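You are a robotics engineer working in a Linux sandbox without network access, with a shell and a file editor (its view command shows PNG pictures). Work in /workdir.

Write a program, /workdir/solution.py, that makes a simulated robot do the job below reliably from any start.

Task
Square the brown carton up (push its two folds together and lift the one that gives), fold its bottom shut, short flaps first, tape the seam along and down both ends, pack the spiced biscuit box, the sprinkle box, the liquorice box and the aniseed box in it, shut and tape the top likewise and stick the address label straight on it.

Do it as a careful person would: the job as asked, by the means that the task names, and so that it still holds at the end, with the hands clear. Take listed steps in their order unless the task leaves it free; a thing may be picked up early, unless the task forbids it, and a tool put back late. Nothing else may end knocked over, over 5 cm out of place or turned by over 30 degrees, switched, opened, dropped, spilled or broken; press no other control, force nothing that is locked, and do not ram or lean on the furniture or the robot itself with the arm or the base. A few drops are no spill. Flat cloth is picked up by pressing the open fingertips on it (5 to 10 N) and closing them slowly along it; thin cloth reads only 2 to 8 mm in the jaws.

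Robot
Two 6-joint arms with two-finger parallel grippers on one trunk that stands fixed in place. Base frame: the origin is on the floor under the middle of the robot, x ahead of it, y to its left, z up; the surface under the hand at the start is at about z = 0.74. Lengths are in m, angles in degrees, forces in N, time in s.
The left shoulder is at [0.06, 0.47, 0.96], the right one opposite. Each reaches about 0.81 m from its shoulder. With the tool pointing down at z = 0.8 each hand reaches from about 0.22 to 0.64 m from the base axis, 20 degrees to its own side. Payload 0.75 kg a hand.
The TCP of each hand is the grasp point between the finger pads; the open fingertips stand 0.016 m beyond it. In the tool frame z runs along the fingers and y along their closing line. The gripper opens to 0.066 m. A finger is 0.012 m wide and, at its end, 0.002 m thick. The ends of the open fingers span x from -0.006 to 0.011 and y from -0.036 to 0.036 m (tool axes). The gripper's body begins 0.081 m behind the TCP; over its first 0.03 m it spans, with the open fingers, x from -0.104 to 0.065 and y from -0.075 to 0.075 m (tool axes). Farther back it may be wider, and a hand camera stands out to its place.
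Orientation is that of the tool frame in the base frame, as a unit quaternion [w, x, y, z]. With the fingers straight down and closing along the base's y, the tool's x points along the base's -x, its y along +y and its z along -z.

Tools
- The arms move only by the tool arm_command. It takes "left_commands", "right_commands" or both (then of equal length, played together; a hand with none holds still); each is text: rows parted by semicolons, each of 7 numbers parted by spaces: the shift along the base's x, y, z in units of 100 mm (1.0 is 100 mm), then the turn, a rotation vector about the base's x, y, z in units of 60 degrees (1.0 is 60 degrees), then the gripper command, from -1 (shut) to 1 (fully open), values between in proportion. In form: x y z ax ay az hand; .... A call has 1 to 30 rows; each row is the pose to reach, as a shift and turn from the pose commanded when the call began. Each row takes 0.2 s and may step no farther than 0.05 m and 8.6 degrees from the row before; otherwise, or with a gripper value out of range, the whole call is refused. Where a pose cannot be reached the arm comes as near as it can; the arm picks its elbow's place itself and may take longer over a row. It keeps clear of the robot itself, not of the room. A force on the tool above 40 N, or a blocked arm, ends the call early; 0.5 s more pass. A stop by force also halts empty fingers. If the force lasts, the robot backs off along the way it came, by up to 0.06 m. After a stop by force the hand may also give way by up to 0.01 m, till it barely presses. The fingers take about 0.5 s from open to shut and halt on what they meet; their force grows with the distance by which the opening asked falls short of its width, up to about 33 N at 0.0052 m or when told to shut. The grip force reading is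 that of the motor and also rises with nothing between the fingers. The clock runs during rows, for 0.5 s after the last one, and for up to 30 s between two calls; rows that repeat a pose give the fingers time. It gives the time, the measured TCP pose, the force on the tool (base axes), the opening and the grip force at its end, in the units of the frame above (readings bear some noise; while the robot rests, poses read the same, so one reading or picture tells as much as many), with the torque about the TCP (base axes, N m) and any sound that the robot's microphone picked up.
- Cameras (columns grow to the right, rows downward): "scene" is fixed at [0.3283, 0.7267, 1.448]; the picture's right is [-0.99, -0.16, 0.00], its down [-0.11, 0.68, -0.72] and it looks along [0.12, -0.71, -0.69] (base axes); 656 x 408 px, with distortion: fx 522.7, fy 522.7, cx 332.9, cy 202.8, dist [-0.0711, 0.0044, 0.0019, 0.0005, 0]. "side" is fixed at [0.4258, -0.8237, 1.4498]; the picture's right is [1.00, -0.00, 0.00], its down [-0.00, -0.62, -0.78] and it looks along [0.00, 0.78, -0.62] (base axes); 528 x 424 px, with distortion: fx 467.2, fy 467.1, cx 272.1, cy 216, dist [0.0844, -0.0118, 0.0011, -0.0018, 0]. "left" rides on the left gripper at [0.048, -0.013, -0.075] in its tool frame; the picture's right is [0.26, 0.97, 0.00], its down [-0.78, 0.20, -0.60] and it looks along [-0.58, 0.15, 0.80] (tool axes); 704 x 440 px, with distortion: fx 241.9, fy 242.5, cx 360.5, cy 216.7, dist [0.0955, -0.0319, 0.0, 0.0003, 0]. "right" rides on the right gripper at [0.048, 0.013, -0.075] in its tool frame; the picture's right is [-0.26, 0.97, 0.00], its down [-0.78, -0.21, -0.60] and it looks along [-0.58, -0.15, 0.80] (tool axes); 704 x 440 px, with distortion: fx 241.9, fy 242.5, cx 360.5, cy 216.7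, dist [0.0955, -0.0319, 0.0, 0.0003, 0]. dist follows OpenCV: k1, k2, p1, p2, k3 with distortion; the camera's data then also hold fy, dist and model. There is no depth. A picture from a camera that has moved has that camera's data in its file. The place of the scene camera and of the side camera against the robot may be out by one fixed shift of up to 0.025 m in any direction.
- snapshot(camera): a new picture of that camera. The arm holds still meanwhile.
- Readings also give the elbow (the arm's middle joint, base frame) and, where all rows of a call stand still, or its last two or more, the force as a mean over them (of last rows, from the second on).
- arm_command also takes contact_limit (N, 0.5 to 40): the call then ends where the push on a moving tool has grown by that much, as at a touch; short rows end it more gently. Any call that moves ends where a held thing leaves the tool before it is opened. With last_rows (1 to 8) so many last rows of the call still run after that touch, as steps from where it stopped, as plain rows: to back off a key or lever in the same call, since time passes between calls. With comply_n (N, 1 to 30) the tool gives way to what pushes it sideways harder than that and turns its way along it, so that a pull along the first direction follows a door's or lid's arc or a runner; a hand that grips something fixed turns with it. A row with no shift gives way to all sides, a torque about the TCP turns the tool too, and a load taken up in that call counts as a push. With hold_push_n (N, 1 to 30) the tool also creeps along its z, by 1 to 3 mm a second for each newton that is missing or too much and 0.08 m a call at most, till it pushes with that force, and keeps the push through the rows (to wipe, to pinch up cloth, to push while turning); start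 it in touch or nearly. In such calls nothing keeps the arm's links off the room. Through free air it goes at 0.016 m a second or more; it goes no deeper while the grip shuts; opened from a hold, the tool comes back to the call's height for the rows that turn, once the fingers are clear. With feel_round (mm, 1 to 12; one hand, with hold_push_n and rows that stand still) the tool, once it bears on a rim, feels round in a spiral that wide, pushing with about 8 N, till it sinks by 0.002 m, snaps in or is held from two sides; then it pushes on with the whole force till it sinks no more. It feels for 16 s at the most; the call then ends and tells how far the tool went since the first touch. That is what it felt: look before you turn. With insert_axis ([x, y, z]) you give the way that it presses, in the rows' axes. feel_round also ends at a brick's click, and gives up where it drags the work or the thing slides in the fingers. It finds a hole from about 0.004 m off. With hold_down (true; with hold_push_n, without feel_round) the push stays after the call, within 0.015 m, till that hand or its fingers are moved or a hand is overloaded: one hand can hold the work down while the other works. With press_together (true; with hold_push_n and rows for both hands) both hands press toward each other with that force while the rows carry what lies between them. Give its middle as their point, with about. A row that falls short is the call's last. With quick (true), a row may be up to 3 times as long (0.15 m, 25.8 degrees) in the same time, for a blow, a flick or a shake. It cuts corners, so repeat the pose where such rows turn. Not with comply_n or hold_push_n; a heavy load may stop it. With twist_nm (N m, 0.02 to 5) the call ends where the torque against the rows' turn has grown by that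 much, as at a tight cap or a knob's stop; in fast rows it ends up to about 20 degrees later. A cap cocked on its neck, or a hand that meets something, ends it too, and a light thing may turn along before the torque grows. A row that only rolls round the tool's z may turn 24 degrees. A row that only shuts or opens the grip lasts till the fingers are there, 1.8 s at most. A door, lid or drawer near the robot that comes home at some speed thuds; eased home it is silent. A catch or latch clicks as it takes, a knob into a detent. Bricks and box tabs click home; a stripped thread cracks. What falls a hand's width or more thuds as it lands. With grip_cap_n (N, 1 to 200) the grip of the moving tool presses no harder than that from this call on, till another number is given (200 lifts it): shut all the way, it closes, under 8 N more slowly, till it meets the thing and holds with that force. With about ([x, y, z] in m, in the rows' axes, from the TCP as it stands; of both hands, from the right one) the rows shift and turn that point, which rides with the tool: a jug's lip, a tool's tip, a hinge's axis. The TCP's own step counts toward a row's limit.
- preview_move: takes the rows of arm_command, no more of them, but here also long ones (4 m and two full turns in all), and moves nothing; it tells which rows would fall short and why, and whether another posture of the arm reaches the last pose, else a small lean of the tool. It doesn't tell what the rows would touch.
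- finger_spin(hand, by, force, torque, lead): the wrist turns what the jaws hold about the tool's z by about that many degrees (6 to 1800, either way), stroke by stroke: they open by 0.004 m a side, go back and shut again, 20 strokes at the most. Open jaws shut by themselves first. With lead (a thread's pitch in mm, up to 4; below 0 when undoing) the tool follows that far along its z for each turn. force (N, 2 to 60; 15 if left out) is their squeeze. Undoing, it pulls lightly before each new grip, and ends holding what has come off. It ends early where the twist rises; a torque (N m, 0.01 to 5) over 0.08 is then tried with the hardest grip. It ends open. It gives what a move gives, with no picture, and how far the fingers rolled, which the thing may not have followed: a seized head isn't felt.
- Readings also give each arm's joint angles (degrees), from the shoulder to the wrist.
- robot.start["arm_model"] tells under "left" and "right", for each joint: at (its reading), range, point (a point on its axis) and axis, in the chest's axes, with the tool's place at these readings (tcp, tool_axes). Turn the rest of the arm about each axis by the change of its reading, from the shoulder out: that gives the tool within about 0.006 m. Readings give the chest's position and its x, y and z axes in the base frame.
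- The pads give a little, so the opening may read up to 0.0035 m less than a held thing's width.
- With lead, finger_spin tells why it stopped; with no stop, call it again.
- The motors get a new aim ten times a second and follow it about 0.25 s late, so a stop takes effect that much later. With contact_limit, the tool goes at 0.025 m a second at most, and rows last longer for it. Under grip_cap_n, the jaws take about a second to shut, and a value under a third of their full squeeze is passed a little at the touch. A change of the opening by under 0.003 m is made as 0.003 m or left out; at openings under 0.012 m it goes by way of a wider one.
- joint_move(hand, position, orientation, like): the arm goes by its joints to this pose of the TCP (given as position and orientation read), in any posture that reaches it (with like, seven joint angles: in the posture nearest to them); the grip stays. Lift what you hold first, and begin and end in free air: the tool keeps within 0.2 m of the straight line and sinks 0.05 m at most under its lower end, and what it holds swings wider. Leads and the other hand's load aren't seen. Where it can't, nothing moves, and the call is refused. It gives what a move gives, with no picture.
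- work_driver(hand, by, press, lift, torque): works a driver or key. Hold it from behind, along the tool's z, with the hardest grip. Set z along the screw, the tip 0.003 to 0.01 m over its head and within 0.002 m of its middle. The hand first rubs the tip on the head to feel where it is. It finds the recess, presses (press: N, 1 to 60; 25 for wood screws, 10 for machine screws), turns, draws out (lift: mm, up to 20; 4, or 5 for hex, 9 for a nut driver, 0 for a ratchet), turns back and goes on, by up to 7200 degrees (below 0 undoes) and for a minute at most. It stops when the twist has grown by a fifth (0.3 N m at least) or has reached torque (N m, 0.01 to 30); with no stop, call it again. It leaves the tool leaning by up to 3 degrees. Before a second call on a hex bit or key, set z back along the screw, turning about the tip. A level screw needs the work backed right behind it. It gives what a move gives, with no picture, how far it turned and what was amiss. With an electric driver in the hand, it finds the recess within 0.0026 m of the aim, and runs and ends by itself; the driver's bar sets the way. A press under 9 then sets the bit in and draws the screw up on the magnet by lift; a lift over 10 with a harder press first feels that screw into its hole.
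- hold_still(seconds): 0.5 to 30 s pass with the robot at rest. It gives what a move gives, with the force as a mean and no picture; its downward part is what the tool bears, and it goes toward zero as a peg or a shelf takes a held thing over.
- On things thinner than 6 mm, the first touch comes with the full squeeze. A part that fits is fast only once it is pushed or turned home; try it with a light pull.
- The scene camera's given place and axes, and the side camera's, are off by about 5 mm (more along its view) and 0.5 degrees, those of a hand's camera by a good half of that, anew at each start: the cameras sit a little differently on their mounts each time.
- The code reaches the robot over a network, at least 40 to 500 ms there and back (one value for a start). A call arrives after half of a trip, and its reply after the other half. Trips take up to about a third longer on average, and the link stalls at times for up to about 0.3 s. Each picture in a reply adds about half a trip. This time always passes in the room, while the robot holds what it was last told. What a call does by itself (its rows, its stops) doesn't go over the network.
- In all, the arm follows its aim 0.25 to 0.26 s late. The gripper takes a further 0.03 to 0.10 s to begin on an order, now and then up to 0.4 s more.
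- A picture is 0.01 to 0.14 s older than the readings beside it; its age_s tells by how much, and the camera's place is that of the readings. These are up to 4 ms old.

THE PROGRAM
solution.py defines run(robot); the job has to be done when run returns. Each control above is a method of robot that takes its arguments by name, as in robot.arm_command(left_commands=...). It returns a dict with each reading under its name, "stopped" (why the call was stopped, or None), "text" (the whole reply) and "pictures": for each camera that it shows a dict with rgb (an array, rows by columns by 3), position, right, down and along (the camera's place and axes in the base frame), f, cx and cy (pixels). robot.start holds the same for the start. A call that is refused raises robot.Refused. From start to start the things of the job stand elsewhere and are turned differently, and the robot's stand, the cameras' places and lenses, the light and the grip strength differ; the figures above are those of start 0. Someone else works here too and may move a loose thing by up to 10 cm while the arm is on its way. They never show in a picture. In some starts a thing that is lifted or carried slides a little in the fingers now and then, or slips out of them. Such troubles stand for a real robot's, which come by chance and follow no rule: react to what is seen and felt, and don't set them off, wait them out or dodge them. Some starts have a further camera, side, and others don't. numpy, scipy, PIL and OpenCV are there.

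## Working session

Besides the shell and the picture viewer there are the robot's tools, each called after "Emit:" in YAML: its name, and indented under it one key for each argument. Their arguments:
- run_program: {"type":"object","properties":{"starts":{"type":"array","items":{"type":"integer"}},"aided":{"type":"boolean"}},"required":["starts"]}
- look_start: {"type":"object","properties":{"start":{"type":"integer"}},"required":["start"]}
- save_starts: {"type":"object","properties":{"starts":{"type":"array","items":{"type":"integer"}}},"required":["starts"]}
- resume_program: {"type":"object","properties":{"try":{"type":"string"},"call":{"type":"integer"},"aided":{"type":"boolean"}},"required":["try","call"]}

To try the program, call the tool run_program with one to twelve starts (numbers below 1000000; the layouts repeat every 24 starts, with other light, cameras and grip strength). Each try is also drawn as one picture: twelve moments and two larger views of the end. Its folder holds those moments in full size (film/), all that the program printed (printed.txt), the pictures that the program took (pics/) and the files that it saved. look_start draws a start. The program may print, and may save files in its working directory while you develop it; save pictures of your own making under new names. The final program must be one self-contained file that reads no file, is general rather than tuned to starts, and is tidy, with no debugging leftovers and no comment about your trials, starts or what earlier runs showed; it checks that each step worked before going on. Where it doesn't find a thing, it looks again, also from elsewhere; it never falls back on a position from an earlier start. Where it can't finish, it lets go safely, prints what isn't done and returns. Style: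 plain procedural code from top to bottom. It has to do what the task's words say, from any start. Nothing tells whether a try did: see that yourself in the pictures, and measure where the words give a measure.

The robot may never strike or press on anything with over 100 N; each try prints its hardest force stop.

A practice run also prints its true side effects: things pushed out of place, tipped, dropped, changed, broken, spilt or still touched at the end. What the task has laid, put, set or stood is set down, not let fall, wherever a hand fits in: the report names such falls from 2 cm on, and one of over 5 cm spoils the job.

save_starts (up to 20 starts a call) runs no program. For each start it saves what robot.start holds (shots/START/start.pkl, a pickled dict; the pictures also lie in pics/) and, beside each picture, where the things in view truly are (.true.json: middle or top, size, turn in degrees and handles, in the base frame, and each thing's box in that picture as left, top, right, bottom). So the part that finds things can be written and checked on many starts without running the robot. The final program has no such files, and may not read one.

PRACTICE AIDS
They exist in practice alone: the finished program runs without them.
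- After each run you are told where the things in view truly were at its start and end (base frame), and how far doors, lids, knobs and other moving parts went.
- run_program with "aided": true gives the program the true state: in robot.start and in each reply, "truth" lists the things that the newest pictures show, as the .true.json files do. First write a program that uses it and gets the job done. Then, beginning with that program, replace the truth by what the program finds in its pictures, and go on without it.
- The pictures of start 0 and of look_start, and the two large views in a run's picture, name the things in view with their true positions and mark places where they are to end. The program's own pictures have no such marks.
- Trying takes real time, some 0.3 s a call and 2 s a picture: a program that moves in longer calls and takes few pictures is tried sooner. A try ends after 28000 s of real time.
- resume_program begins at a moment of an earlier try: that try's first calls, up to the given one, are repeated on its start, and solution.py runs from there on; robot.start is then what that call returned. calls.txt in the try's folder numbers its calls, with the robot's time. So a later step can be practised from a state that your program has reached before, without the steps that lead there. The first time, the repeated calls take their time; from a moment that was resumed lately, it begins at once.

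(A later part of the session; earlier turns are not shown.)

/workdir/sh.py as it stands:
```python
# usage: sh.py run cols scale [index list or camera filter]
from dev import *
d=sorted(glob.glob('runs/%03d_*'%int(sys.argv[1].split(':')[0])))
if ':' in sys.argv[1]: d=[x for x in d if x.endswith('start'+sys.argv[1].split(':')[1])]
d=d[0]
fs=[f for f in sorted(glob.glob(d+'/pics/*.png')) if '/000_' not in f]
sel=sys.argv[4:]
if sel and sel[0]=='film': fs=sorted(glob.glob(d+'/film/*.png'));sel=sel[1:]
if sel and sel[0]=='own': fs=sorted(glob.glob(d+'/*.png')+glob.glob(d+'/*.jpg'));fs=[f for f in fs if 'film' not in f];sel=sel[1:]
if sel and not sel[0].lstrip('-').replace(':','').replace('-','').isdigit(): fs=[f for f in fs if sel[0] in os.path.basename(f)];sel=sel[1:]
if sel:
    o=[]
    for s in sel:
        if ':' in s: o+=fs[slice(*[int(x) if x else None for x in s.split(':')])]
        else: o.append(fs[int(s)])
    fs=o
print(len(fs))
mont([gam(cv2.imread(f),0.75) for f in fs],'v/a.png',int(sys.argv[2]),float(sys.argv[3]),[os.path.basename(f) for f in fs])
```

Emit:
run_program:
  starts: [1068,1069,1070,1071,1072,1073,1074,1075,1076,1077,1078,1079]

```text
start 1068: the program ran to its end; ended at 1496 s after 1181 calls; force stops 0; side effects: none; picture: runs/156_start1068/film.png
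truly, at the start (base frame, m): brown carton middle [0.286, -0.036, 0.742], turned -90.0 degrees; spiced biscuit box middle [0.284, 0.355, 0.76], turned -101.0 degrees; brown carton inside top [0.241, -0.036, 0.828], turned -90.0 degrees; sprinkle box middle [0.309, 0.18, 0.76], turned 111.0 degrees; liquorice box middle [0.524, 0.142, 0.755], turned -66.0 degrees; aniseed box middle [0.502, 0.004, 0.756], turned -58.0 degrees; address label middle [0.641, -0.363, 0.815], turned -111.0 degrees; brown carton back top flap middle [0.379, -0.206, 0.752], turned to 0.0 degrees (shut 90.0, open 0.0); brown carton back wall middle [0.285, -0.206, 0.752], turned to 178.0 degrees (shut 90.0, open 0.0); brown carton front top flap middle [0.38, -0.037, 0.742], turned to 0.0 degrees (shut 90.0, open 0.0); brown carton back bottom flap middle [0.192, -0.206, 0.752], turned to 0.0 degrees (shut 90.0, open 0.0); brown carton left top flap middle [0.376, -0.001, 0.749], turned to 0.0 degrees (shut 90.0, open 0.0); blue tape gun middle [0.35, -0.4, 0.769], turned -14.0 degrees; brown carton left wall middle [0.286, -0.001, 0.749], turned to 2.0 degrees (shut 90.0, open 0.0); brown carton front bottom flap middle [0.192, -0.036, 0.742], turned to 0.0 degrees (shut 90.0, open 0.0); brown carton left bottom flap middle [0.196, -0.001, 0.749], turned to 0.0 degrees (shut 90.0, open 0.0)
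truly, at the end (base frame, m): brown carton middle [0.286, -0.036, 0.742], turned -90.0 degrees; spiced biscuit box middle [0.284, 0.355, 0.76], turned -101.0 degrees; brown carton inside top [0.241, -0.036, 0.828], turned -90.0 degrees; sprinkle box middle [0.309, 0.18, 0.76], turned 111.0 degrees; liquorice box middle [0.524, 0.142, 0.755], turned -66.0 degrees; aniseed box middle [0.502, 0.004, 0.756], turned -58.0 degrees; address label middle [0.641, -0.363, 0.815], turned -111.0 degrees; blue tape gun middle [0.35, -0.4, 0.769], turned -14.0 degrees; brown carton right top flap middle [0.375, -0.242, 0.745], turned to -0.0 degrees (shut 90.0, open 0.0); brown carton right wall middle [0.285, -0.241, 0.745], turned to 2.0 degrees (shut 90.0, open 0.0); brown carton back top flap middle [0.379, -0.206, 0.752], turned to 0.0 degrees (shut 90.0, open 0.0); brown carton back wall middle [0.285, -0.206, 0.752], turned to 178.0 degrees (shut 90.0, open 0.0); brown carton back bottom flap middle [0.192, -0.206, 0.752], turned to 0.0 degrees (shut 90.0, open 0.0); brown carton front top flap middle [0.38, -0.037, 0.742], turned to 0.0 degrees (shut 90.0, open 0.0); brown carton left top flap middle [0.376, -0.001, 0.749], turned to 0.0 degrees (shut 90.0, open 0.0); brown carton left wall middle [0.286, -0.001, 0.749], turned to 2.0 degrees (shut 90.0, open 0.0)
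truly, parts that move: brown carton back top flap turns from 90 (shut) to 0 (open) degrees: 0 at the start, 0 to 0 on the way, 0 at the end; brown carton back wall turns from 90 (shut) to 0 (open) degrees: 178 at the start, 178 to 178 on the way, 178 at the end; brown carton front top flap turns from 90 (shut) to 0 (open) degrees: 0 at the start, 0 to 0 on the way, 0 at the end; brown carton back bottom flap turns from 90 (shut) to 0 (open) degrees: 0 at the start, 0 to 0 on the way, 0 at the end; brown carton left top flap turns from 90 (shut) to 0 (open) degrees: 0 at the start, 0 to 0 on the way, 0 at the end; brown carton left wall turns from 90 (shut) to 0 (open) degrees: 2 at the start, 2 to 2 on the way, 2 at the end; brown carton front bottom flap turns from 90 (shut) to 0 (open) degrees: 0 at the start, 0 to 0 on the way, 0 at the end; brown carton left bottom flap turns from 90 (shut) to 0 (open) degrees: 0 at the start, 0 to 0 on the way, 0 at the end
Trouble: the label is not to be seen
Trouble: the label is not to be seen
Trouble: the label is not to be seen
Trouble: the label is not to be seen
Trouble: the label is not to be seen
Trouble: the label is not to be seen
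Trouble: the label is not to be seen
Trouble: the label is not to be seen
Trouble: the label is not to be seen
Trouble: the label is not to be seen
Trouble: the label is not to be seen
Trouble: the label is not to be seen
Trouble: the label is not to be seen
Trouble: the label is not to be seen
Trouble: the label is not to be seen
Trouble: the label is not to be seen
Not done: find the things
Not done: make room round the spiced biscuit box
Not done: make room round the sprinkle box
Not done: make room round the liquorice box
Not done: make room round the aniseed box
Not done: square the carton up
Not done: stand the carton on end
Not done: fold the bottom shut
Not done: tape the bottom
Not done: turn the carton over
Not done: pack the spiced biscuit box
Not done: pack the sprinkle box
Not done: pack the liquorice box
Not done: pack the aniseed box
Not done: fold the top shut
Not done: tape the top
Not done: put the tape gun back
Not done: stick the label on

start 1069: the program ran to its end; ended at 1422 s after 803 calls; force stops 0; side effects: none; picture: runs/156_start1069/film.png
truly, at the start (base frame, m): brown carton middle [0.38, -0.07, 0.742], turned -80.0 degrees; spiced biscuit box middle [0.239, 0.242, 0.76], turned -103.0 degrees; brown carton inside top [0.336, -0.079, 0.828], turned -80.0 degrees; sprinkle box middle [0.375, 0.14, 0.76], turned -68.0 degrees; liquorice box middle [0.385, 0.295, 0.755], turned 22.0 degrees; aniseed box middle [0.539, 0.22, 0.756], turned 34.0 degrees; address label middle [0.627, -0.367, 0.815], turned -111.0 degrees; brown carton back wall middle [0.411, -0.238, 0.752], turned to 178.0 degrees (shut 90.0, open 0.0); brown carton back bottom flap middle [0.318, -0.254, 0.752], turned to 0.0 degrees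 (shut 90.0, open 0.0); brown carton back top flap middle [0.503, -0.221, 0.752], turned to 0.0 degrees (shut 90.0, open 0.0); brown carton front bottom flap middle [0.288, -0.087, 0.742], turned to 0.0 degrees (shut 90.0, open 0.0); brown carton left wall middle [0.374, -0.036, 0.749], turned to 2.0 degrees (shut 90.0, open 0.0); brown carton left bottom flap middle [0.285, -0.052, 0.749], turned to 0.0 degrees (shut 90.0, open 0.0); brown carton front top flap middle [0.472, -0.054, 0.742], turned to 0.0 degrees (shut 90.0, open 0.0); brown carton left top flap middle [0.462, -0.02, 0.749], turned to 0.0 degrees (shut 90.0, open 0.0); blue tape gun middle [0.378, -0.461, 0.769], turned -27.0 degrees
truly, at the end (base frame, m): brown carton middle [0.46, -0.024, 0.792], turned -66.0 degrees; address label middle [0.338, -0.077, 0.845], turned 25.0 degrees; brown carton right top flap middle [0.413, -0.132, 0.835], turned to 95.6 degrees (shut 90.0, open 0.0); brown carton right wall middle [0.431, -0.172, 0.792], turned to 89.6 degrees (shut 90.0, open 0.0); brown carton back top flap middle [0.341, -0.079, 0.843], turned to 90.2 degrees (shut 90.0, open 0.0); blue tape gun middle [0.372, -0.457, 0.769], turned -26.0 degrees; brown carton back wall middle [0.302, -0.096, 0.792], turned to 90.4 degrees (shut 90.0, open 0.0); brown carton front top flap middle [0.421, -0.042, 0.843], turned to 90.2 degrees (shut 90.0, open 0.0); brown carton left wall middle [0.331, 0.051, 0.792], turned to 89.6 degrees (shut 90.0, open 0.0); brown carton left top flap middle [0.349, 0.012, 0.839], turned to 89.9 degrees (shut 90.0, open 0.0); label feeder middle [0.651, -0.377, 0.777], turned -111.0 degrees
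truly, parts that move: brown carton back wall turns from 90 (shut) to 0 (open) degrees: 178 at the start, 45 to 178 on the way, 90.4 at the end; brown carton back bottom flap turns from 90 (shut) to 0 (open) degrees: 0 at the start, -14.2 to 90.3 on the way, 90 at the end; brown carton back top flap turns from 90 (shut) to 0 (open) degrees: 0 at the start, -9 to 90.3 on the way, 90.2 at the end; brown carton front bottom flap turns from 90 (shut) to 0 (open) degrees: 0 at the start, -3 to 90.3 on the way, 90 at the end; brown carton left wall turns from 90 (shut) to 0 (open) degrees: 2 at the start, 2 to 135 on the way, 89.6 at the end; brown carton left bottom flap turns from 90 (shut) to 0 (open) degrees: 0 at the start, 0 to 98.8 on the way, 89.7 at the end; brown carton front top flap turns from 90 (shut) to 0 (open) degrees: 0 at the start, -3.6 to 90.3 on the way, 90.2 at the end; brown carton left top flap turns from 90 (shut) to 0 (open) degrees: 0 at the start, 0 to 101.3 on the way, 89.9 at the end
Trouble: a move was cut short: stopped in row 4 (left hand): the force on the tool changed by as much as was asked; the commanded pose now lies on the row's line, as far along as the tool got
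Trouble: the sprinkle box is not where it was

start 1070: the program ran to its end; ended at 1374 s after 839 calls; force stops 0; side effects: none; picture: runs/156_start1070/film.png
truly, at the start (base frame, m): brown carton middle [0.371, 0.051, 0.742], turned -94.0 degrees; spiced biscuit box middle [0.307, 0.262, 0.76], turned -134.0 degrees; brown carton inside top [0.327, 0.054, 0.828], turned -94.0 degrees; sprinkle box middle [0.384, 0.405, 0.76], turned 147.0 degrees; liquorice box middle [0.488, 0.27, 0.755], turned -97.0 degrees; aniseed box middle [0.583, 0.103, 0.756], turned -134.0 degrees; address label middle [0.629, -0.337, 0.815], turned -78.0 degrees; brown carton back wall middle [0.358, -0.119, 0.752], turned to 178.0 degrees (shut 90.0, open 0.0); brown carton back bottom flap middle [0.264, -0.111, 0.752], turned to 0.0 degrees (shut 90.0, open 0.0); brown carton back top flap middle [0.451, -0.126, 0.752], turned to 0.0 degrees (shut 90.0, open 0.0); brown carton front bottom flap middle [0.278, 0.058, 0.742], turned to 0.0 degrees (shut 90.0, open 0.0); brown carton left wall middle [0.374, 0.086, 0.749], turned to 2.0 degrees (shut 90.0, open 0.0); brown carton left bottom flap middle [0.284, 0.093, 0.749], turned to 0.0 degrees (shut 90.0, open 0.0); brown carton front top flap middle [0.465, 0.044, 0.742], turned to 0.0 degrees (shut 90.0, open 0.0); brown carton left top flap middle [0.464, 0.079, 0.749], turned to 0.0 degrees (shut 90.0, open 0.0); blue tape gun middle [0.407, -0.356, 0.769], turned -11.0 degrees
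truly, at the end (base frame, m): brown carton middle [0.46, -0.023, 0.792], turned -66.0 degrees; address label middle [0.34, -0.081, 0.845], turned 26.0 degrees; brown carton right top flap middle [0.414, -0.133, 0.835], turned to 95.2 degrees (shut 90.0, open 0.0); blue tape gun middle [0.412, -0.352, 0.769], turned -9.0 degrees; brown carton right wall middle [0.432, -0.171, 0.792], turned to 88.9 degrees (shut 90.0, open 0.0); brown carton back top flap middle [0.343, -0.08, 0.843], turned to 90.2 degrees (shut 90.0, open 0.0); brown carton back wall middle [0.303, -0.098, 0.792], turned to 91.1 degrees (shut 90.0, open 0.0); brown carton front top flap middle [0.421, -0.041, 0.843], turned to 90.2 degrees (shut 90.0, open 0.0); brown carton left wall middle [0.331, 0.051, 0.792], turned to 88.9 degrees (shut 90.0, open 0.0); brown carton left top flap middle [0.35, 0.012, 0.839], turned to 89.9 degrees (shut 90.0, open 0.0); label feeder middle [0.654, -0.331, 0.777], turned -78.0 degrees
truly, parts that move: brown carton back wall turns from 90 (shut) to 0 (open) degrees: 178 at the start, 45 to 178 on the way, 91.1 at the end; brown carton back bottom flap turns from 90 (shut) to 0 (open) degrees: 0 at the start, -14.6 to 90.3 on the way, 90 at the end; brown carton back top flap turns from 90 (shut) to 0 (open) degrees: 0 at the start, -9.6 to 90.3 on the way, 90.2 at the end; brown carton front bottom flap turns from 90 (shut) to 0 (open) degrees: 0 at the start, -2.9 to 90.3 on the way, 90 at the end; brown carton left wall turns from 90 (shut) to 0 (open) degrees: 2 at the start, 2 to 135 on the way, 88.9 at the end; brown carton left bottom flap turns from 90 (shut) to 0 (open) degrees: 0 at the start, 0 to 102.3 on the way, 89.7 at the end; brown carton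 front top flap turns from 90 (shut) to 0 (open) degrees: 0 at the start, -3.2 to 90.3 on the way, 90.2 at the end; brown carton left top flap turns from 90 (shut) to 0 (open) degrees: 0 at the start, 0 to 101.7 on the way, 89.9 at the end
Trouble: a move was cut short: stopped in row 5 (left hand): the held thing left the tool; the commanded pose is now the measured one

start 1071: the program ran to its end; ended at 1732 s after 941 calls; force stops 1, the hardest at 40 N; side effects: none; picture: runs/156_start1071/film.png
truly, at the start (base frame, m): brown carton middle [0.405, 0.013, 0.742], turned -77.0 degrees; spiced biscuit box middle [0.343, 0.317, 0.76], turned 86.0 degrees; brown carton inside top [0.362, 0.003, 0.828], turned -77.0 degrees; sprinkle box middle [0.541, 0.359, 0.76], turned -96.0 degrees; liquorice box middle [0.639, -0.077, 0.755], turned 131.0 degrees; aniseed box middle [0.596, 0.096, 0.756], turned -77.0 degrees; address label middle [0.713, -0.361, 0.815], turned -97.0 degrees; brown carton left wall middle [0.397, 0.047, 0.749], turned to 2.0 degrees (shut 90.0, open 0.0); brown carton left bottom flap middle [0.309, 0.026, 0.749], turned to 0.0 degrees (shut 90.0, open 0.0); brown carton left top flap middle [0.485, 0.067, 0.749], turned to 0.0 degrees (shut 90.0, open 0.0); brown carton front bottom flap middle [0.314, -0.009, 0.742], turned to 0.0 degrees (shut 90.0, open 0.0); brown carton front top flap middle [0.496, 0.034, 0.742], turned to 0.0 degrees (shut 90.0, open 0.0); blue tape gun middle [0.396, -0.373, 0.769], turned -10.0 degrees
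truly, at the end (base frame, m): brown carton middle [0.457, -0.021, 0.792], turned -64.0 degrees; address label middle [0.34, -0.084, 0.845], turned 26.0 degrees; brown carton right top flap middle [0.414, -0.132, 0.834], turned to 96.3 degrees (shut 90.0, open 0.0); blue tape gun middle [0.403, -0.377, 0.769], turned -14.0 degrees; brown carton back top flap middle [0.341, -0.081, 0.843], turned to 90.2 degrees (shut 90.0, open 0.0); brown carton right wall middle [0.433, -0.17, 0.792], turned to 88.9 degrees (shut 90.0, open 0.0); brown carton back wall middle [0.302, -0.1, 0.792], turned to 91.1 degrees (shut 90.0, open 0.0); brown carton front top flap middle [0.418, -0.04, 0.843], turned to 90.2 degrees (shut 90.0, open 0.0); brown carton left wall middle [0.326, 0.049, 0.792], turned to 88.9 degrees (shut 90.0, open 0.0); brown carton left top flap middle [0.346, 0.01, 0.839], turned to 89.9 degrees (shut 90.0, open 0.0)
truly, parts that move: brown carton left wall turns from 90 (shut) to 0 (open) degrees: 2 at the start, 2 to 135 on the way, 88.9 at the end; brown carton left bottom flap turns from 90 (shut) to 0 (open) degrees: 0 at the start, -0.6 to 98.9 on the way, 89.7 at the end; brown carton left top flap turns from 90 (shut) to 0 (open) degrees: 0 at the start, -0.4 to 102.4 on the way, 89.9 at the end; brown carton front bottom flap turns from 90 (shut) to 0 (open) degrees: 0 at the start, -2.8 to 90.3 on the way, 90 at the end; brown carton front top flap turns from 90 (shut) to 0 (open) degrees: 0 at the start, -4 to 90.3 on the way, 90.2 at the end; brown carton right bottom flap turns from 90 (shut) to 0 (open) degrees: -0 at the start, -0.1 to 143.6 on the way, 89.7 at the end; brown carton back bottom flap turns from 90 (shut) to 0 (open) degrees: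 0 at the start, -11.8 to 90.3 on the way, 90 at the end; brown carton right wall turns from 90 (shut) to 0 (open) degrees: 2 at the start, 2 to 135 on the way, 88.9 at the end
Trouble: the left hand does not hold what it should
Trouble: the sprinkle box is not where it was
Trouble: a move was cut short: stopped in row 5 (left hand): the held thing left the tool; the commanded pose is now the measured one
Trouble: a move was cut short: stopped in row 11 (left hand): the force on the tool passed its limit at 40 N (the readings are from after the stop); the commanded pose is now the measured one

start 1072: the program ran to its end; ended at 1586 s after 1054 calls; force stops 1, the hardest at 48 N; side effects: none; picture: runs/156_start1072/film.png
truly, at the start (base frame, m): brown carton middle [0.353, 0.138, 0.742], turned -87.0 degrees; spiced biscuit box middle [0.319, 0.356, 0.76], turned 107.0 degrees; brown carton inside top [0.309, 0.136, 0.828], turned -87.0 degrees; sprinkle box middle [0.485, 0.371, 0.76], turned 137.0 degrees; liquorice box middle [0.636, 0.464, 0.755], turned 47.0 degrees; aniseed box middle [0.625, 0.261, 0.756], turned -112.0 degrees; address label middle [0.683, -0.199, 0.815], turned -123.0 degrees; brown carton back bottom flap middle [0.269, -0.037, 0.752], turned to 0.0 degrees (shut 90.0, open 0.0); brown carton back wall middle [0.363, -0.032, 0.752], turned to 178.0 degrees (shut 90.0, open 0.0); brown carton right bottom flap middle [0.275, -0.072, 0.745], turned to -0.0 degrees (shut 90.0, open 0.0); brown carton right wall middle [0.365, -0.067, 0.745], turned to 2.0 degrees (shut 90.0, open 0.0); brown carton front bottom flap middle [0.26, 0.133, 0.742], turned to 0.0 degrees (shut 90.0, open 0.0); brown carton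 left bottom flap middle [0.262, 0.168, 0.749], turned to 0.0 degrees (shut 90.0, open 0.0); brown carton back top flap middle [0.456, -0.026, 0.752], turned to 0.0 degrees (shut 90.0, open 0.0); brown carton left wall middle [0.351, 0.173, 0.749], turned to 2.0 degrees (shut 90.0, open 0.0); brown carton right top flap middle [0.455, -0.062, 0.745], turned to -0.0 degrees (shut 90.0, open 0.0)
truly, at the end (base frame, m): brown carton middle [0.439, 0.062, 0.792], turned -29.0 degrees; liquorice box middle [0.386, 0.048, 0.802], turned 149.0 degrees; address label middle [0.683, -0.199, 0.815], turned -123.0 degrees; blue tape gun middle [0.433, -0.284, 0.767], turned 44.0 degrees; brown carton back top flap middle [0.373, -0.062, 0.87], turned to 50.7 degrees (shut 90.0, open 0.0); brown carton back wall middle [0.357, -0.091, 0.792], turned to 91.2 degrees (shut 90.0, open 0.0); brown carton front top flap middle [0.422, 0.032, 0.869], turned to 52.5 degrees (shut 90.0, open 0.0); brown carton left top flap middle [0.33, 0.025, 0.84], turned to 88.3 degrees (shut 90.0, open 0.0); brown carton right top flap middle [0.466, -0.054, 0.835], turned to 95.4 degrees (shut 90.0, open 0.0); brown carton left wall middle [0.292, 0.045, 0.792], turned to 88.8 degrees (shut 90.0, open 0.0); brown carton right wall middle [0.504, -0.074, 0.792], turned to 88.8 degrees (shut 90.0, open 0.0)
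truly, parts that move: brown carton back bottom flap turns from 90 (shut) to 0 (open) degrees: 0 at the start, -14.8 to 90.3 on the way, 90 at the end; brown carton back wall turns from 90 (shut) to 0 (open) degrees: 178 at the start, 45 to 178 on the way, 91.2 at the end; brown carton right bottom flap turns from 90 (shut) to 0 (open) degrees: -0 at the start, -0 to 143.7 on the way, 89.7 at the end; brown carton right wall turns from 90 (shut) to 0 (open) degrees: 2 at the start, 2 to 135 on the way, 88.8 at the end; brown carton front bottom flap turns from 90 (shut) to 0 (open) degrees: 0 at the start, -3 to 90.3 on the way, 90 at the end; brown carton left bottom flap turns from 90 (shut) to 0 (open) degrees: 0 at the start, 0 to 108.4 on the way, 89.7 at the end; brown carton back top flap turns from 90 (shut) to 0 (open) degrees: 0 at the start, -9.6 to 86.4 on the way, 50.7 at the end; brown carton left wall turns from 90 (shut) to 0 (open) degrees: 2 at the start, 2 to 135 on the way, 88.8 at the end
Trouble: a move was cut short: stopped in row 28 (right hand): the held thing left the tool; the commanded pose is now the measured one
Trouble: a move was cut short: stopped in row 6 (left hand): the held thing left the tool; the commanded pose is now the measured one
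Trouble: the left hand does not hold what it should
Trouble: the sprinkle box is not where it was
Trouble: a move was cut short: stopped in row 5 (right hand): the force on the tool passed its limit at 48 N (the readings are from after the stop); the commanded pose is now the measured one
Trouble: the tape gun is not to be seen
Trouble: the tape gun is not to be seen
Trouble: the tape gun is not to be seen
Trouble: the tape gun is not to be seen
Trouble: the tape gun is not to be seen
Trouble: the tape gun is not to be seen
Trouble: the tape gun is not to be seen
Trouble: the tape gun is not to be seen
Trouble: the tape gun is not to be seen
Trouble: the tape gun is not to be seen
Trouble: the tape gun is not to be seen
Trouble: the tape gun is not to be seen
Trouble: the tape gun is not to be seen
Trouble: the tape gun is not to be seen
Not done: tape the top
Not done: put the tape gun back
Not done: stick the label on

start 1073: the program ran to its end; ended at 2966 s after 1691 calls; force stops 0; side effects: none; picture: runs/156_start1073/film.png
truly, at the start (base frame, m): brown carton middle [0.462, -0.077, 0.742], turned -89.0 degrees; spiced biscuit box middle [0.634, 0.261, 0.76], turned 125.0 degrees; brown carton inside top [0.418, -0.078, 0.828], turned -89.0 degrees; sprinkle box middle [0.31, 0.336, 0.76], turned -88.0 degrees; liquorice box middle [0.403, 0.325, 0.755], turned 63.0 degrees; aniseed box middle [0.653, 0.092, 0.756], turned -172.0 degrees; address label middle [0.665, -0.37, 0.815], turned -90.0 degrees; brown carton left bottom flap middle [0.372, -0.043, 0.749], turned to 0.0 degrees (shut 90.0, open 0.0); brown carton front bottom flap middle [0.369, -0.079, 0.742], turned to 0.0 degrees (shut 90.0, open 0.0); brown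 carton left wall middle [0.462, -0.042, 0.749], turned to 2.0 degrees (shut 90.0, open 0.0); brown carton back bottom flap middle [0.371, -0.248, 0.752], turned to 0.0 degrees (shut 90.0, open 0.0); brown carton left top flap middle [0.552, -0.041, 0.749], turned to 0.0 degrees (shut 90.0, open 0.0); brown carton back wall middle [0.465, -0.247, 0.752], turned to 178.0 degrees (shut 90.0, open 0.0); brown carton front top flap middle [0.556, -0.076, 0.742], turned to 0.0 degrees (shut 90.0, open 0.0); brown carton back top flap middle [0.558, -0.246, 0.752], turned to 0.0 degrees (shut 90.0, open 0.0)
truly, at the end (base frame, m): brown carton middle [0.328, -0.168, 0.876], turned -40.0 degrees; spiced biscuit box middle [0.511, 0.319, 0.76], turned -108.0 degrees; sprinkle box middle [0.31, 0.336, 0.76], turned -88.0 degrees; liquorice box middle [0.403, 0.325, 0.755], turned 63.0 degrees; aniseed box middle [0.409, 0.443, 0.756], turned 146.0 degrees; address label middle [0.665, -0.37, 0.815], turned -90.0 degrees; brown carton front bottom flap middle [0.341, -0.152, 0.965], turned to 28.8 degrees (shut 90.0, open 0.0); brown carton right bottom flap middle [0.446, -0.151, 0.925], turned to 88.3 degrees (shut 90.0, open 0.0); brown carton right wall middle [0.479, -0.179, 0.876], turned to 88.9 degrees (shut 90.0, open 0.0); brown carton back bottom flap middle [0.419, -0.062, 0.953], turned to 53.0 degrees (shut 90.0, open 0.0); brown carton left bottom flap middle [0.324, -0.052, 0.926], turned to 86.8 degrees (shut 90.0, open 0.0); brown carton front top flap middle [0.328, -0.167, 0.783], turned to 0.7 degrees (shut 90.0, open 0.0); brown carton right top flap middle [0.478, -0.179, 0.787], turned to 0.3 degrees (shut 90.0, open 0.0); brown carton left wall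 middle [0.291, -0.024, 0.876], turned to 88.9 degrees (shut 90.0, open 0.0); brown carton back wall middle [0.441, -0.036, 0.876], turned to 91.1 degrees (shut 90.0, open 0.0); blue tape gun middle [0.492, -0.439, 0.769], turned -9.0 degrees
truly, parts that move: brown carton left bottom flap turns from 90 (shut) to 0 (open) degrees: 0 at the start, -0.5 to 98.4 on the way, 86.8 at the end; brown carton front bottom flap turns from 90 (shut) to 0 (open) degrees: 0 at the start, -2.7 to 53.1 on the way, 28.8 at the end; brown carton left wall turns from 90 (shut) to 0 (open) degrees: 2 at the start, 2 to 135 on the way, 88.9 at the end; brown carton back bottom flap turns from 90 (shut) to 0 (open) degrees: 0 at the start, -13.9 to 90.3 on the way, 53 at the end; brown carton left top flap turns from 90 (shut) to 0 (open) degrees: 0 at the start, -0.2 to 4.2 on the way, 1 at the end; brown carton back wall turns from 90 (shut) to 0 (open) degrees: 178 at the start, 45 to 178 on the way, 91.1 at the end; brown carton front top flap turns from 90 (shut) to 0 (open) degrees: 0 at the start, -5.7 to 2.2 on the way, 0.7 at the end; brown carton back top flap turns from 90 (shut) to 0 (open) degrees: 0 at the start, -4.9 to 2 on the way, 0.2 at the end
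Trouble: the carton did not open
Trouble: the carton did not open
Trouble: the carton cannot be made out
Trouble: the carton cannot be made out
Trouble: the carton is not where it was
Trouble: the carton is not where it was
Trouble: the carton is not where it was
Not done: tape the bottom
Not done: turn the carton over
Not done: pack the spiced biscuit box
Not done: pack the sprinkle box
Not done: pack the liquorice box
Not done: pack the aniseed box
Not done: fold the top shut
Not done: tape the top
Not done: put the tape gun back
Not done: stick the label on

start 1074: the program ran to its end; ended at 1461 s after 781 calls; force stops 0; side effects: none; picture: runs/156_start1074/film.png
truly, at the start (base frame, m): brown carton middle [0.45, 0.035, 0.742], turned -90.0 degrees; spiced biscuit box middle [0.371, 0.256, 0.76], turned 163.0 degrees; brown carton inside top [0.405, 0.035, 0.828], turned -90.0 degrees; sprinkle box middle [0.468, 0.392, 0.76], turned 17.0 degrees; liquorice box middle [0.609, 0.355, 0.755], turned 0.0 degrees; aniseed box middle [0.637, 0.107, 0.756], turned -41.0 degrees; address label middle [0.665, -0.32, 0.815], turned -90.0 degrees; brown carton left wall middle [0.45, 0.07, 0.749], turned to 2.0 degrees (shut 90.0, open 0.0); brown carton left bottom flap middle [0.36, 0.07, 0.749], turned to 0.0 degrees (shut 90.0, open 0.0); brown carton left top flap middle [0.54, 0.07, 0.749], turned to 0.0 degrees (shut 90.0, open 0.0); brown carton back bottom flap middle [0.356, -0.135, 0.752], turned to 0.0 degrees (shut 90.0, open 0.0); brown carton front bottom flap middle [0.356, 0.035, 0.742], turned to 0.0 degrees (shut 90.0, open 0.0); brown carton front top flap middle [0.544, 0.035, 0.742], turned to 0.0 degrees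 (shut 90.0, open 0.0); brown carton right bottom flap middle [0.36, -0.17, 0.745], turned to -0.0 degrees (shut 90.0, open 0.0); brown carton back wall middle [0.45, -0.135, 0.752], turned to 178.0 degrees (shut 90.0, open 0.0); brown carton right wall middle [0.45, -0.17, 0.745], turned to 2.0 degrees (shut 90.0, open 0.0)
truly, at the end (base frame, m): brown carton middle [0.468, -0.028, 0.792], turned -68.0 degrees; address label middle [0.345, -0.074, 0.845], turned 21.0 degrees; brown carton right top flap middle [0.416, -0.135, 0.836], turned to 94.7 degrees (shut 90.0, open 0.0); brown carton right wall middle [0.433, -0.175, 0.792], turned to 88.8 degrees (shut 90.0, open 0.0); brown carton back top flap middle [0.348, -0.079, 0.843], turned to 90.2 degrees (shut 90.0, open 0.0); brown carton back wall middle [0.308, -0.095, 0.792], turned to 91.2 degrees (shut 90.0, open 0.0); blue tape gun middle [0.459, -0.392, 0.769], turned -10.0 degrees; brown carton front top flap middle [0.428, -0.044, 0.843], turned to 90.2 degrees (shut 90.0, open 0.0); brown carton left wall middle [0.343, 0.052, 0.792], turned to 88.8 degrees (shut 90.0, open 0.0); brown carton left top flap middle [0.36, 0.012, 0.839], turned to 89.9 degrees (shut 90.0, open 0.0)
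truly, parts that move: brown carton left wall turns from 90 (shut) to 0 (open) degrees: 2 at the start, 2 to 135 on the way, 88.8 at the end; brown carton left bottom flap turns from 90 (shut) to 0 (open) degrees: 0 at the start, 0 to 98.7 on the way, 89.7 at the end; brown carton left top flap turns from 90 (shut) to 0 (open) degrees: 0 at the start, 0 to 98.1 on the way, 89.9 at the end; brown carton back bottom flap turns from 90 (shut) to 0 (open) degrees: 0 at the start, -14.1 to 90.3 on the way, 90 at the end; brown carton front bottom flap turns from 90 (shut) to 0 (open) degrees: 0 at the start, -2.8 to 90.3 on the way, 90 at the end; brown carton front top flap turns from 90 (shut) to 0 (open) degrees: 0 at the start, -2.4 to 90.3 on the way, 90.2 at the end; brown carton right bottom flap turns from 90 (shut) to 0 (open) degrees: -0 at the start, -0 to 143.8 on the way, 89.7 at the end; brown carton back wall turns from 90 (shut) to 0 (open) degrees: 178 at the start, 45 to 178 on the way, 91.2 at the end
Trouble: a move was cut short: stopped in row 5 (left hand): the force on the tool changed by as much as was asked; the commanded pose now lies on the row's line, as far along as the tool got
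Trouble: the sprinkle box is not where it was

start 1075: the program ran to its end; ended at 1596 s after 870 calls; force stops 0; side effects: none; picture: runs/156_start1075/film.png
truly, at the start (base frame, m): brown carton middle [0.413, -0.062, 0.742], turned -76.0 degrees; spiced biscuit box middle [0.373, 0.236, 0.76], turned 71.0 degrees; brown carton inside top [0.369, -0.073, 0.828], turned -76.0 degrees; sprinkle box middle [0.585, 0.264, 0.76], turned -99.0 degrees; liquorice box middle [0.498, 0.144, 0.755], turned -94.0 degrees; aniseed box middle [0.606, 0.133, 0.756], turned -164.0 degrees; address label middle [0.725, -0.327, 0.815], turned -117.0 degrees; brown carton back bottom flap middle [0.364, -0.25, 0.752], turned to 0.0 degrees (shut 90.0, open 0.0); brown carton back wall middle [0.455, -0.226, 0.752], turned to 178.0 degrees (shut 90.0, open 0.0); brown carton front bottom flap middle [0.322, -0.085, 0.742], turned to 0.0 degrees (shut 90.0, open 0.0); brown carton left bottom flap middle [0.317, -0.051, 0.749], turned to 0.0 degrees (shut 90.0, open 0.0); brown carton left wall middle [0.404, -0.028, 0.749], turned to 2.0 degrees (shut 90.0, open 0.0); brown carton back top flap middle [0.546, -0.203, 0.752], turned to 0.0 degrees (shut 90.0, open 0.0); brown carton front top flap middle [0.503, -0.039, 0.742], turned to 0.0 degrees (shut 90.0, open 0.0); brown carton left top flap middle [0.491, -0.005, 0.749], turned to 0.0 degrees (shut 90.0, open 0.0); blue tape gun middle [0.395, -0.428, 0.769], turned -8.0 degrees
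truly, at the end (base frame, m): brown carton middle [0.456, -0.023, 0.792], turned -66.0 degrees; address label middle [0.336, -0.075, 0.845], turned 24.0 degrees; brown carton right top flap middle [0.409, -0.132, 0.834], turned to 96.7 degrees (shut 90.0, open 0.0); brown carton right wall middle [0.427, -0.171, 0.792], turned to 88.9 degrees (shut 90.0, open 0.0); brown carton back top flap middle [0.338, -0.079, 0.843], turned to 90.2 degrees (shut 90.0, open 0.0); blue tape gun middle [0.393, -0.429, 0.769], turned -8.0 degrees; brown carton back wall middle [0.299, -0.097, 0.792], turned to 91.1 degrees (shut 90.0, open 0.0); brown carton front top flap middle [0.416, -0.041, 0.843], turned to 90.2 degrees (shut 90.0, open 0.0); brown carton left wall middle [0.327, 0.051, 0.792], turned to 88.9 degrees (shut 90.0, open 0.0); brown carton left top flap middle [0.346, 0.012, 0.839], turned to 89.9 degrees (shut 90.0, open 0.0)
truly, parts that move: brown carton back bottom flap turns from 90 (shut) to 0 (open) degrees: 0 at the start, -15.5 to 90.3 on the way, 90 at the end; brown carton back wall turns from 90 (shut) to 0 (open) degrees: 178 at the start, 45 to 178 on the way, 91.1 at the end; brown carton front bottom flap turns from 90 (shut) to 0 (open) degrees: 0 at the start, -2.5 to 90.3 on the way, 90 at the end; brown carton left bottom flap turns from 90 (shut) to 0 (open) degrees: 0 at the start, 0 to 104 on the way, 89.7 at the end; brown carton left wall turns from 90 (shut) to 0 (open) degrees: 2 at the start, 2 to 135 on the way, 88.9 at the end; brown carton back top flap turns from 90 (shut) to 0 (open) degrees: 0 at the start, -9.6 to 90.3 on the way, 90.2 at the end; brown carton front top flap turns from 90 (shut) to 0 (open) degrees: 0 at the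 start, -2.7 to 90.3 on the way, 90.2 at the end; brown carton left top flap turns from 90 (shut) to 0 (open) degrees: 0 at the start, -0.2 to 102.2 on the way, 89.9 at the end
Trouble: the left hand does not hold what it should
Trouble: the spiced biscuit box is not where it was
Trouble: a move was cut short: stopped in row 5 (left hand): the held thing left the tool; the commanded pose is now the measured one
Trouble: a move was cut short: stopped in row 6 (left hand): the held thing left the tool; the commanded pose is now the measured one

start 1076: the program ran to its end; ended at 1385 s after 742 calls; force stops 0; side effects: none; picture: runs/156_start1076/film.png
truly, at the start (base frame, m): brown carton middle [0.333, -0.134, 0.742], turned -74.0 degrees; spiced biscuit box middle [0.302, 0.122, 0.76], turned -84.0 degrees; brown carton inside top [0.291, -0.146, 0.828], turned -74.0 degrees; sprinkle box middle [0.522, 0.244, 0.76], turned 131.0 degrees; liquorice box middle [0.451, 0.105, 0.755], turned -174.0 degrees; aniseed box middle [0.645, -0.085, 0.756], turned -157.0 degrees; address label middle [0.648, -0.446, 0.815], turned -110.0 degrees; brown carton left top flap middle [0.41, -0.075, 0.749], turned to 0.0 degrees (shut 90.0, open 0.0); brown carton back wall middle [0.381, -0.297, 0.752], turned to 178.0 degrees (shut 90.0, open 0.0); brown carton left wall middle [0.324, -0.1, 0.749], turned to 2.0 degrees (shut 90.0, open 0.0); brown carton back bottom flap middle [0.291, -0.323, 0.752], turned to 0.0 degrees (shut 90.0, open 0.0); brown carton right wall middle [0.391, -0.331, 0.745], turned to 2.0 degrees (shut 90.0, open 0.0); brown carton back top flap middle [0.471, -0.271, 0.752], turned to 0.0 degrees (shut 90.0,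 open 0.0); brown carton front top flap middle [0.424, -0.108, 0.742], turned to 0.0 degrees (shut 90.0, open 0.0); brown carton right bottom flap middle [0.304, -0.356, 0.745], turned to -0.0 degrees (shut 90.0, open 0.0); brown carton front bottom flap middle [0.243, -0.16, 0.742], turned to 0.0 degrees (shut 90.0, open 0.0)
truly, at the end (base frame, m): brown carton middle [0.461, -0.017, 0.792], turned -67.0 degrees; address label middle [0.342, -0.067, 0.845], turned 24.0 degrees; brown carton right top flap middle [0.412, -0.126, 0.836], turned to 94.2 degrees (shut 90.0, open 0.0); brown carton right wall middle [0.429, -0.165, 0.792], turned to 88.9 degrees (shut 90.0, open 0.0); brown carton back top flap middle [0.342, -0.072, 0.843], turned to 90.2 degrees (shut 90.0, open 0.0); brown carton back wall middle [0.302, -0.089, 0.792], turned to 91.1 degrees (shut 90.0, open 0.0); brown carton front top flap middle [0.421, -0.034, 0.843], turned to 90.2 degrees (shut 90.0, open 0.0); brown carton left wall middle [0.333, 0.059, 0.792], turned to 88.9 degrees (shut 90.0, open 0.0); brown carton left top flap middle [0.351, 0.02, 0.839], turned to 89.9 degrees (shut 90.0, open 0.0); blue tape gun middle [0.423, -0.528, 0.769], turned -1.0 degrees
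truly, parts that move: brown carton left top flap turns from 90 (shut) to 0 (open) degrees: 0 at the start, 0 to 96.1 on the way, 89.9 at the end; brown carton back wall turns from 90 (shut) to 0 (open) degrees: 178 at the start, 45 to 178 on the way, 91.1 at the end; brown carton left wall turns from 90 (shut) to 0 (open) degrees: 2 at the start, 2 to 135 on the way, 88.9 at the end; brown carton back bottom flap turns from 90 (shut) to 0 (open) degrees: 0 at the start, -14.5 to 90.3 on the way, 90 at the end; brown carton right wall turns from 90 (shut) to 0 (open) degrees: 2 at the start, 2 to 135 on the way, 88.9 at the end; brown carton back top flap turns from 90 (shut) to 0 (open) degrees: 0 at the start, -8.7 to 90.3 on the way, 90.2 at the end; brown carton front top flap turns from 90 (shut) to 0 (open) degrees: 0 at the start, -2.8 to 90.3 on the way, 90.2 at the end; brown carton right bottom flap turns from 90 (shut) to 0 (open) degrees: -0 at the start, -0 to 144 on the way, 89.7 at the end

start 1077: the program ran to its end; ended at 1143 s after 700 calls; force stops 0; side effects: none; picture: runs/156_start1077/film.png
truly, at the start (base frame, m): brown carton middle [0.315, 0.009, 0.742], turned -99.0 degrees; spiced biscuit box middle [0.248, 0.309, 0.76], turned 88.0 degrees; brown carton inside top [0.271, 0.016, 0.828], turned -99.0 degrees; sprinkle box middle [0.342, 0.218, 0.76], turned 107.0 degrees; liquorice box middle [0.471, 0.274, 0.755], turned 111.0 degrees; aniseed box middle [0.523, 0.135, 0.756], turned 73.0 degrees; address label middle [0.673, -0.388, 0.815], turned -75.0 degrees; brown carton front top flap middle [0.408, -0.005, 0.742], turned to 0.0 degrees (shut 90.0, open 0.0); brown carton left wall middle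 [0.32, 0.044, 0.749], turned to 2.0 degrees (shut 90.0, open 0.0); brown carton left top flap middle [0.409, 0.03, 0.749], turned to 0.0 degrees (shut 90.0, open 0.0); brown carton back wall middle [0.29, -0.159, 0.752], turned to 178.0 degrees (shut 90.0, open 0.0); brown carton back top flap middle [0.382, -0.173, 0.752], turned to 0.0 degrees (shut 90.0, open 0.0); brown carton front bottom flap middle [0.222, 0.023, 0.742], turned to 0.0 degrees (shut 90.0, open 0.0); brown carton left bottom flap middle [0.232, 0.057, 0.749], turned to 0.0 degrees (shut 90.0, open 0.0); brown carton back bottom flap middle [0.197, -0.145, 0.752], turned to 0.0 degrees (shut 90.0, open 0.0)
truly, at the end (base frame, m): brown carton middle [0.456, -0.026, 0.792], turned -67.0 degrees; address label middle [0.343, -0.077, 0.845], turned 23.0 degrees; brown carton right top flap middle [0.408, -0.135, 0.834], turned to 96.2 degrees (shut 90.0, open 0.0); brown carton right wall middle [0.425, -0.174, 0.792], turned to 88.8 degrees (shut 90.0, open 0.0); brown carton back top flap middle [0.338, -0.081, 0.843], turned to 90.2 degrees (shut 90.0, open 0.0); brown carton back wall middle [0.298, -0.098, 0.792], turned to 91.2 degrees (shut 90.0, open 0.0); blue tape gun middle [0.424, -0.44, 0.769], turned -20.0 degrees; brown carton front top flap middle [0.417, -0.043, 0.843], turned to 90.2 degrees (shut 90.0, open 0.0); brown carton left wall middle [0.329, 0.05, 0.792], turned to 88.8 degrees (shut 90.0, open 0.0); brown carton left top flap middle [0.347, 0.011, 0.839], turned to 89.9 degrees (shut 90.0, open 0.0)
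truly, parts that move: brown carton front top flap turns from 90 (shut) to 0 (open) degrees: 0 at the start, -4 to 90.3 on the way, 90.2 at the end; brown carton left wall turns from 90 (shut) to 0 (open) degrees: 2 at the start, 2 to 135 on the way, 88.8 at the end; brown carton left top flap turns from 90 (shut) to 0 (open) degrees: 0 at the start, 0 to 97.6 on the way, 89.9 at the end; brown carton back wall turns from 90 (shut) to 0 (open) degrees: 178 at the start, 45 to 178 on the way, 91.2 at the end; brown carton back top flap turns from 90 (shut) to 0 (open) degrees: 0 at the start, -9.2 to 90.3 on the way, 90.2 at the end; brown carton front bottom flap turns from 90 (shut) to 0 (open) degrees: 0 at the start, -2.3 to 90.3 on the way, 90 at the end; brown carton left bottom flap turns from 90 (shut) to 0 (open) degrees: 0 at the start, 0 to 105.7 on the way, 89.7 at the end; brown carton back bottom flap turns from 90 (shut) to 0 (open) degrees: 0 at the start, -15.6 to 90.3 on the way, 90 at the end

start 1078: the program ran to its end; ended at 1582 s after 828 calls; force stops 0; side effects: none; picture: runs/156_start1078/film.png
truly, at the start (base frame, m): brown carton middle [0.4, 0.085, 0.742], turned -90.0 degrees; spiced biscuit box middle [0.254, 0.381, 0.76], turned 89.0 degrees; brown carton inside top [0.355, 0.085, 0.828], turned -90.0 degrees; sprinkle box middle [0.44, 0.242, 0.76], turned -178.0 degrees; liquorice box middle [0.594, 0.269, 0.755], turned -152.0 degrees; aniseed box middle [0.532, 0.417, 0.756], turned -171.0 degrees; address label middle [0.615, -0.27, 0.815], turned -90.0 degrees; brown carton back bottom flap middle [0.306, -0.085, 0.752], turned to 0.0 degrees (shut 90.0, open 0.0); brown carton right bottom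 flap middle [0.31, -0.12, 0.745], turned to -0.0 degrees (shut 90.0, open 0.0); brown carton back wall middle [0.4, -0.085, 0.752], turned to 178.0 degrees (shut 90.0, open 0.0); brown carton front bottom flap middle [0.306, 0.085, 0.742], turned to 0.0 degrees (shut 90.0, open 0.0); brown carton right wall middle [0.4, -0.12, 0.745], turned to 2.0 degrees (shut 90.0, open 0.0); brown carton left bottom flap middle [0.31, 0.12, 0.749], turned to 0.0 degrees (shut 90.0, open 0.0); brown carton left wall middle [0.4, 0.12, 0.749], turned to 2.0 degrees (shut 90.0, open 0.0); brown carton back top flap middle [0.494, -0.085, 0.752], turned to 0.0 degrees (shut 90.0, open 0.0); brown carton right top flap middle [0.49, -0.12, 0.745], turned to -0.0 degrees (shut 90.0, open 0.0)
truly, at the end (base frame, m): brown carton middle [0.463, -0.02, 0.792], turned -65.0 degrees; address label middle [0.343, -0.078, 0.845], turned 25.0 degrees; brown carton right top flap middle [0.417, -0.13, 0.834], turned to 97.3 degrees (shut 90.0, open 0.0); blue tape gun middle [0.404, -0.345, 0.769], turned -10.0 degrees; brown carton right wall middle [0.435, -0.169, 0.792], turned to 88.8 degrees (shut 90.0, open 0.0); brown carton back top flap middle [0.345, -0.078, 0.843], turned to 90.2 degrees (shut 90.0, open 0.0); brown carton back wall middle [0.306, -0.096, 0.792], turned to 91.2 degrees (shut 90.0, open 0.0); brown carton front top flap middle [0.423, -0.038, 0.843], turned to 90.2 degrees (shut 90.0, open 0.0); brown carton left wall middle [0.333, 0.053, 0.792], turned to 88.8 degrees (shut 90.0, open 0.0); brown carton left top flap middle [0.352, 0.014, 0.839], turned to 89.9 degrees (shut 90.0, open 0.0); label feeder middle [0.641, -0.27, 0.777], turned -90.0 degrees
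truly, parts that move: brown carton back bottom flap turns from 90 (shut) to 0 (open) degrees: 0 at the start, -14.8 to 90.3 on the way, 90 at the end; brown carton right bottom flap turns from 90 (shut) to 0 (open) degrees: -0 at the start, -0 to 143.9 on the way, 89.7 at the end; brown carton back wall turns from 90 (shut) to 0 (open) degrees: 178 at the start, 45 to 178 on the way, 91.2 at the end; brown carton front bottom flap turns from 90 (shut) to 0 (open) degrees: 0 at the start, -2.8 to 90.3 on the way, 90 at the end; brown carton right wall turns from 90 (shut) to 0 (open) degrees: 2 at the start, 2 to 135 on the way, 88.8 at the end; brown carton left bottom flap turns from 90 (shut) to 0 (open) degrees: 0 at the start, 0 to 97.3 on the way, 89.7 at the end; brown carton left wall turns from 90 (shut) to 0 (open) degrees: 2 at the start, 2 to 135 on the way, 88.8 at the end; brown carton back top flap turns from 90 (shut) to 0 (open) degrees: 0 at the start, -9.9 to 90.3 on the way, 90.2 at the end

start 1079: the program ran to its end; ended at 1575 s after 865 calls; force stops 0; side effects: none; picture: runs/156_start1079/film.png
truly, at the start (base frame, m): brown carton middle [0.365, -0.104, 0.742], turned -101.0 degrees; spiced biscuit box middle [0.316, 0.098, 0.76], turned 169.0 degrees; brown carton inside top [0.321, -0.096, 0.828], turned -101.0 degrees; sprinkle box middle [0.349, 0.218, 0.76], turned 91.0 degrees; liquorice box middle [0.579, 0.062, 0.755], turned 67.0 degrees; aniseed box middle [0.458, 0.17, 0.756], turned 147.0 degrees; address label middle [0.565, -0.42, 0.815], turned -90.0 degrees; brown carton left wall middle [0.371, -0.07, 0.749], turned to 2.0 degrees (shut 90.0, open 0.0); brown carton front bottom flap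 middle [0.273, -0.087, 0.742], turned to 0.0 degrees (shut 90.0, open 0.0); brown carton left bottom flap middle [0.283, -0.053, 0.749], turned to 0.0 degrees (shut 90.0, open 0.0); brown carton back wall middle [0.333, -0.271, 0.752], turned to 178.0 degrees (shut 90.0, open 0.0); brown carton back bottom flap middle [0.241, -0.254, 0.752], turned to 0.0 degrees (shut 90.0, open 0.0); brown carton front top flap middle [0.457, -0.122, 0.742], turned to 0.0 degrees (shut 90.0, open 0.0); brown carton left top flap middle [0.46, -0.087, 0.749], turned to 0.0 degrees (shut 90.0, open 0.0); brown carton right wall middle [0.326, -0.306, 0.745], turned to 2.0 degrees (shut 90.0, open 0.0); brown carton back top flap middle [0.425, -0.289, 0.752], turned to 0.0 degrees (shut 90.0, open 0.0)
truly, at the end (base frame, m): brown carton middle [0.458, -0.024, 0.792], turned -66.0 degrees; address label middle [0.344, -0.078, 0.845], turned 24.0 degrees; brown carton right top flap middle [0.411, -0.134, 0.834], turned to 96.7 degrees (shut 90.0, open 0.0); brown carton right wall middle [0.429, -0.173, 0.792], turned to 88.9 degrees (shut 90.0, open 0.0); brown carton back top flap middle [0.34, -0.081, 0.843], turned to 90.2 degrees (shut 90.0, open 0.0); brown carton back wall middle [0.3, -0.098, 0.792], turned to 91.1 degrees (shut 90.0, open 0.0); blue tape gun middle [0.36, -0.492, 0.769], turned -11.0 degrees; brown carton front top flap middle [0.418, -0.042, 0.843], turned to 90.2 degrees (shut 90.0, open 0.0); brown carton left wall middle [0.329, 0.05, 0.792], turned to 88.9 degrees (shut 90.0, open 0.0); brown carton left top flap middle [0.347, 0.011, 0.839], turned to 89.9 degrees (shut 90.0, open 0.0); label feeder middle [0.591, -0.42, 0.777], turned -90.0 degrees
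truly, parts that move: brown carton left wall turns from 90 (shut) to 0 (open) degrees: 2 at the start, 2 to 135 on the way, 88.9 at the end; brown carton front bottom flap turns from 90 (shut) to 0 (open) degrees: 0 at the start, -7.2 to 90.3 on the way, 90 at the end; brown carton left bottom flap turns from 90 (shut) to 0 (open) degrees: 0 at the start, -0.5 to 105.2 on the way, 89.7 at the end; brown carton back wall turns from 90 (shut) to 0 (open) degrees: 178 at the start, 45 to 178 on the way, 91.1 at the end; brown carton back bottom flap turns from 90 (shut) to 0 (open) degrees: 0 at the start, -15 to 90.3 on the way, 90 at the end; brown carton front top flap turns from 90 (shut) to 0 (open) degrees: 0 at the start, -5.8 to 90.3 on the way, 90.2 at the end; brown carton left top flap turns from 90 (shut) to 0 (open) degrees: 0 at the start, 0 to 102.2 on the way, 89.9 at the end; brown carton right wall turns from 90 (shut) to 0 (open) degrees: 2 at the start, 2 to 131.4 on the way, 88.9 at the end
Trouble: a move was cut short: stopped in row 6 (left hand): the held thing left the tool; the commanded pose is now the measured one
Trouble: a move was cut short: stopped in row 4 (left hand): the force on the tool changed by as much as was asked; the commanded pose now lies on the row's line, as far along as the tool got
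Trouble: the spiced biscuit box is not where it was
Trouble: a move was cut short: stopped in row 5 (right hand): the force on the tool changed by as much as was asked; the commanded pose now lies on the row's line, as far along as the tool got
```

```bash
cd /workdir && python3 sh.py 156:1073 4 0.6 film && cp v/a.png v/b.png && python3 sh.py 156:1072 4 0.6 film; ls runs/156_start1068/pics | head -50 | tr '\n' ' '; ls runs/156_start1068/pics | wc -l; head -3 runs/156_start1073/calls.txt
```

```text
12
12
000_left.json 000_left.png 000_right.json 000_right.png 000_scene.json 000_scene.png 000_side.json 000_side.png 002_scene.json 002_scene.png 003_right.json 003_right.png 004_left.json 004_left.png 005_side.json 005_side.png 008_left.json 008_left.png 009_right.json 009_right.png 011_left.json 011_left.png 012_right.json 012_right.png 015_left.json 015_left.png 016_right.json 016_right.png 018_left.json 018_left.png 019_right.json 019_right.png 022_left.json 022_left.png 023_right.json 023_right.png 025_left.json 025_left.png 026_right.json 026_right.png 029_left.json 029_left.png 030_right.json 030_right.png 033_left.json 033_left.png 034_right.json 034_right.png 035_scene.json 035_scene.png 1680
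1 3.5 s arm_command
2 3.6 s snapshot
3 3.8 s snapshot
```

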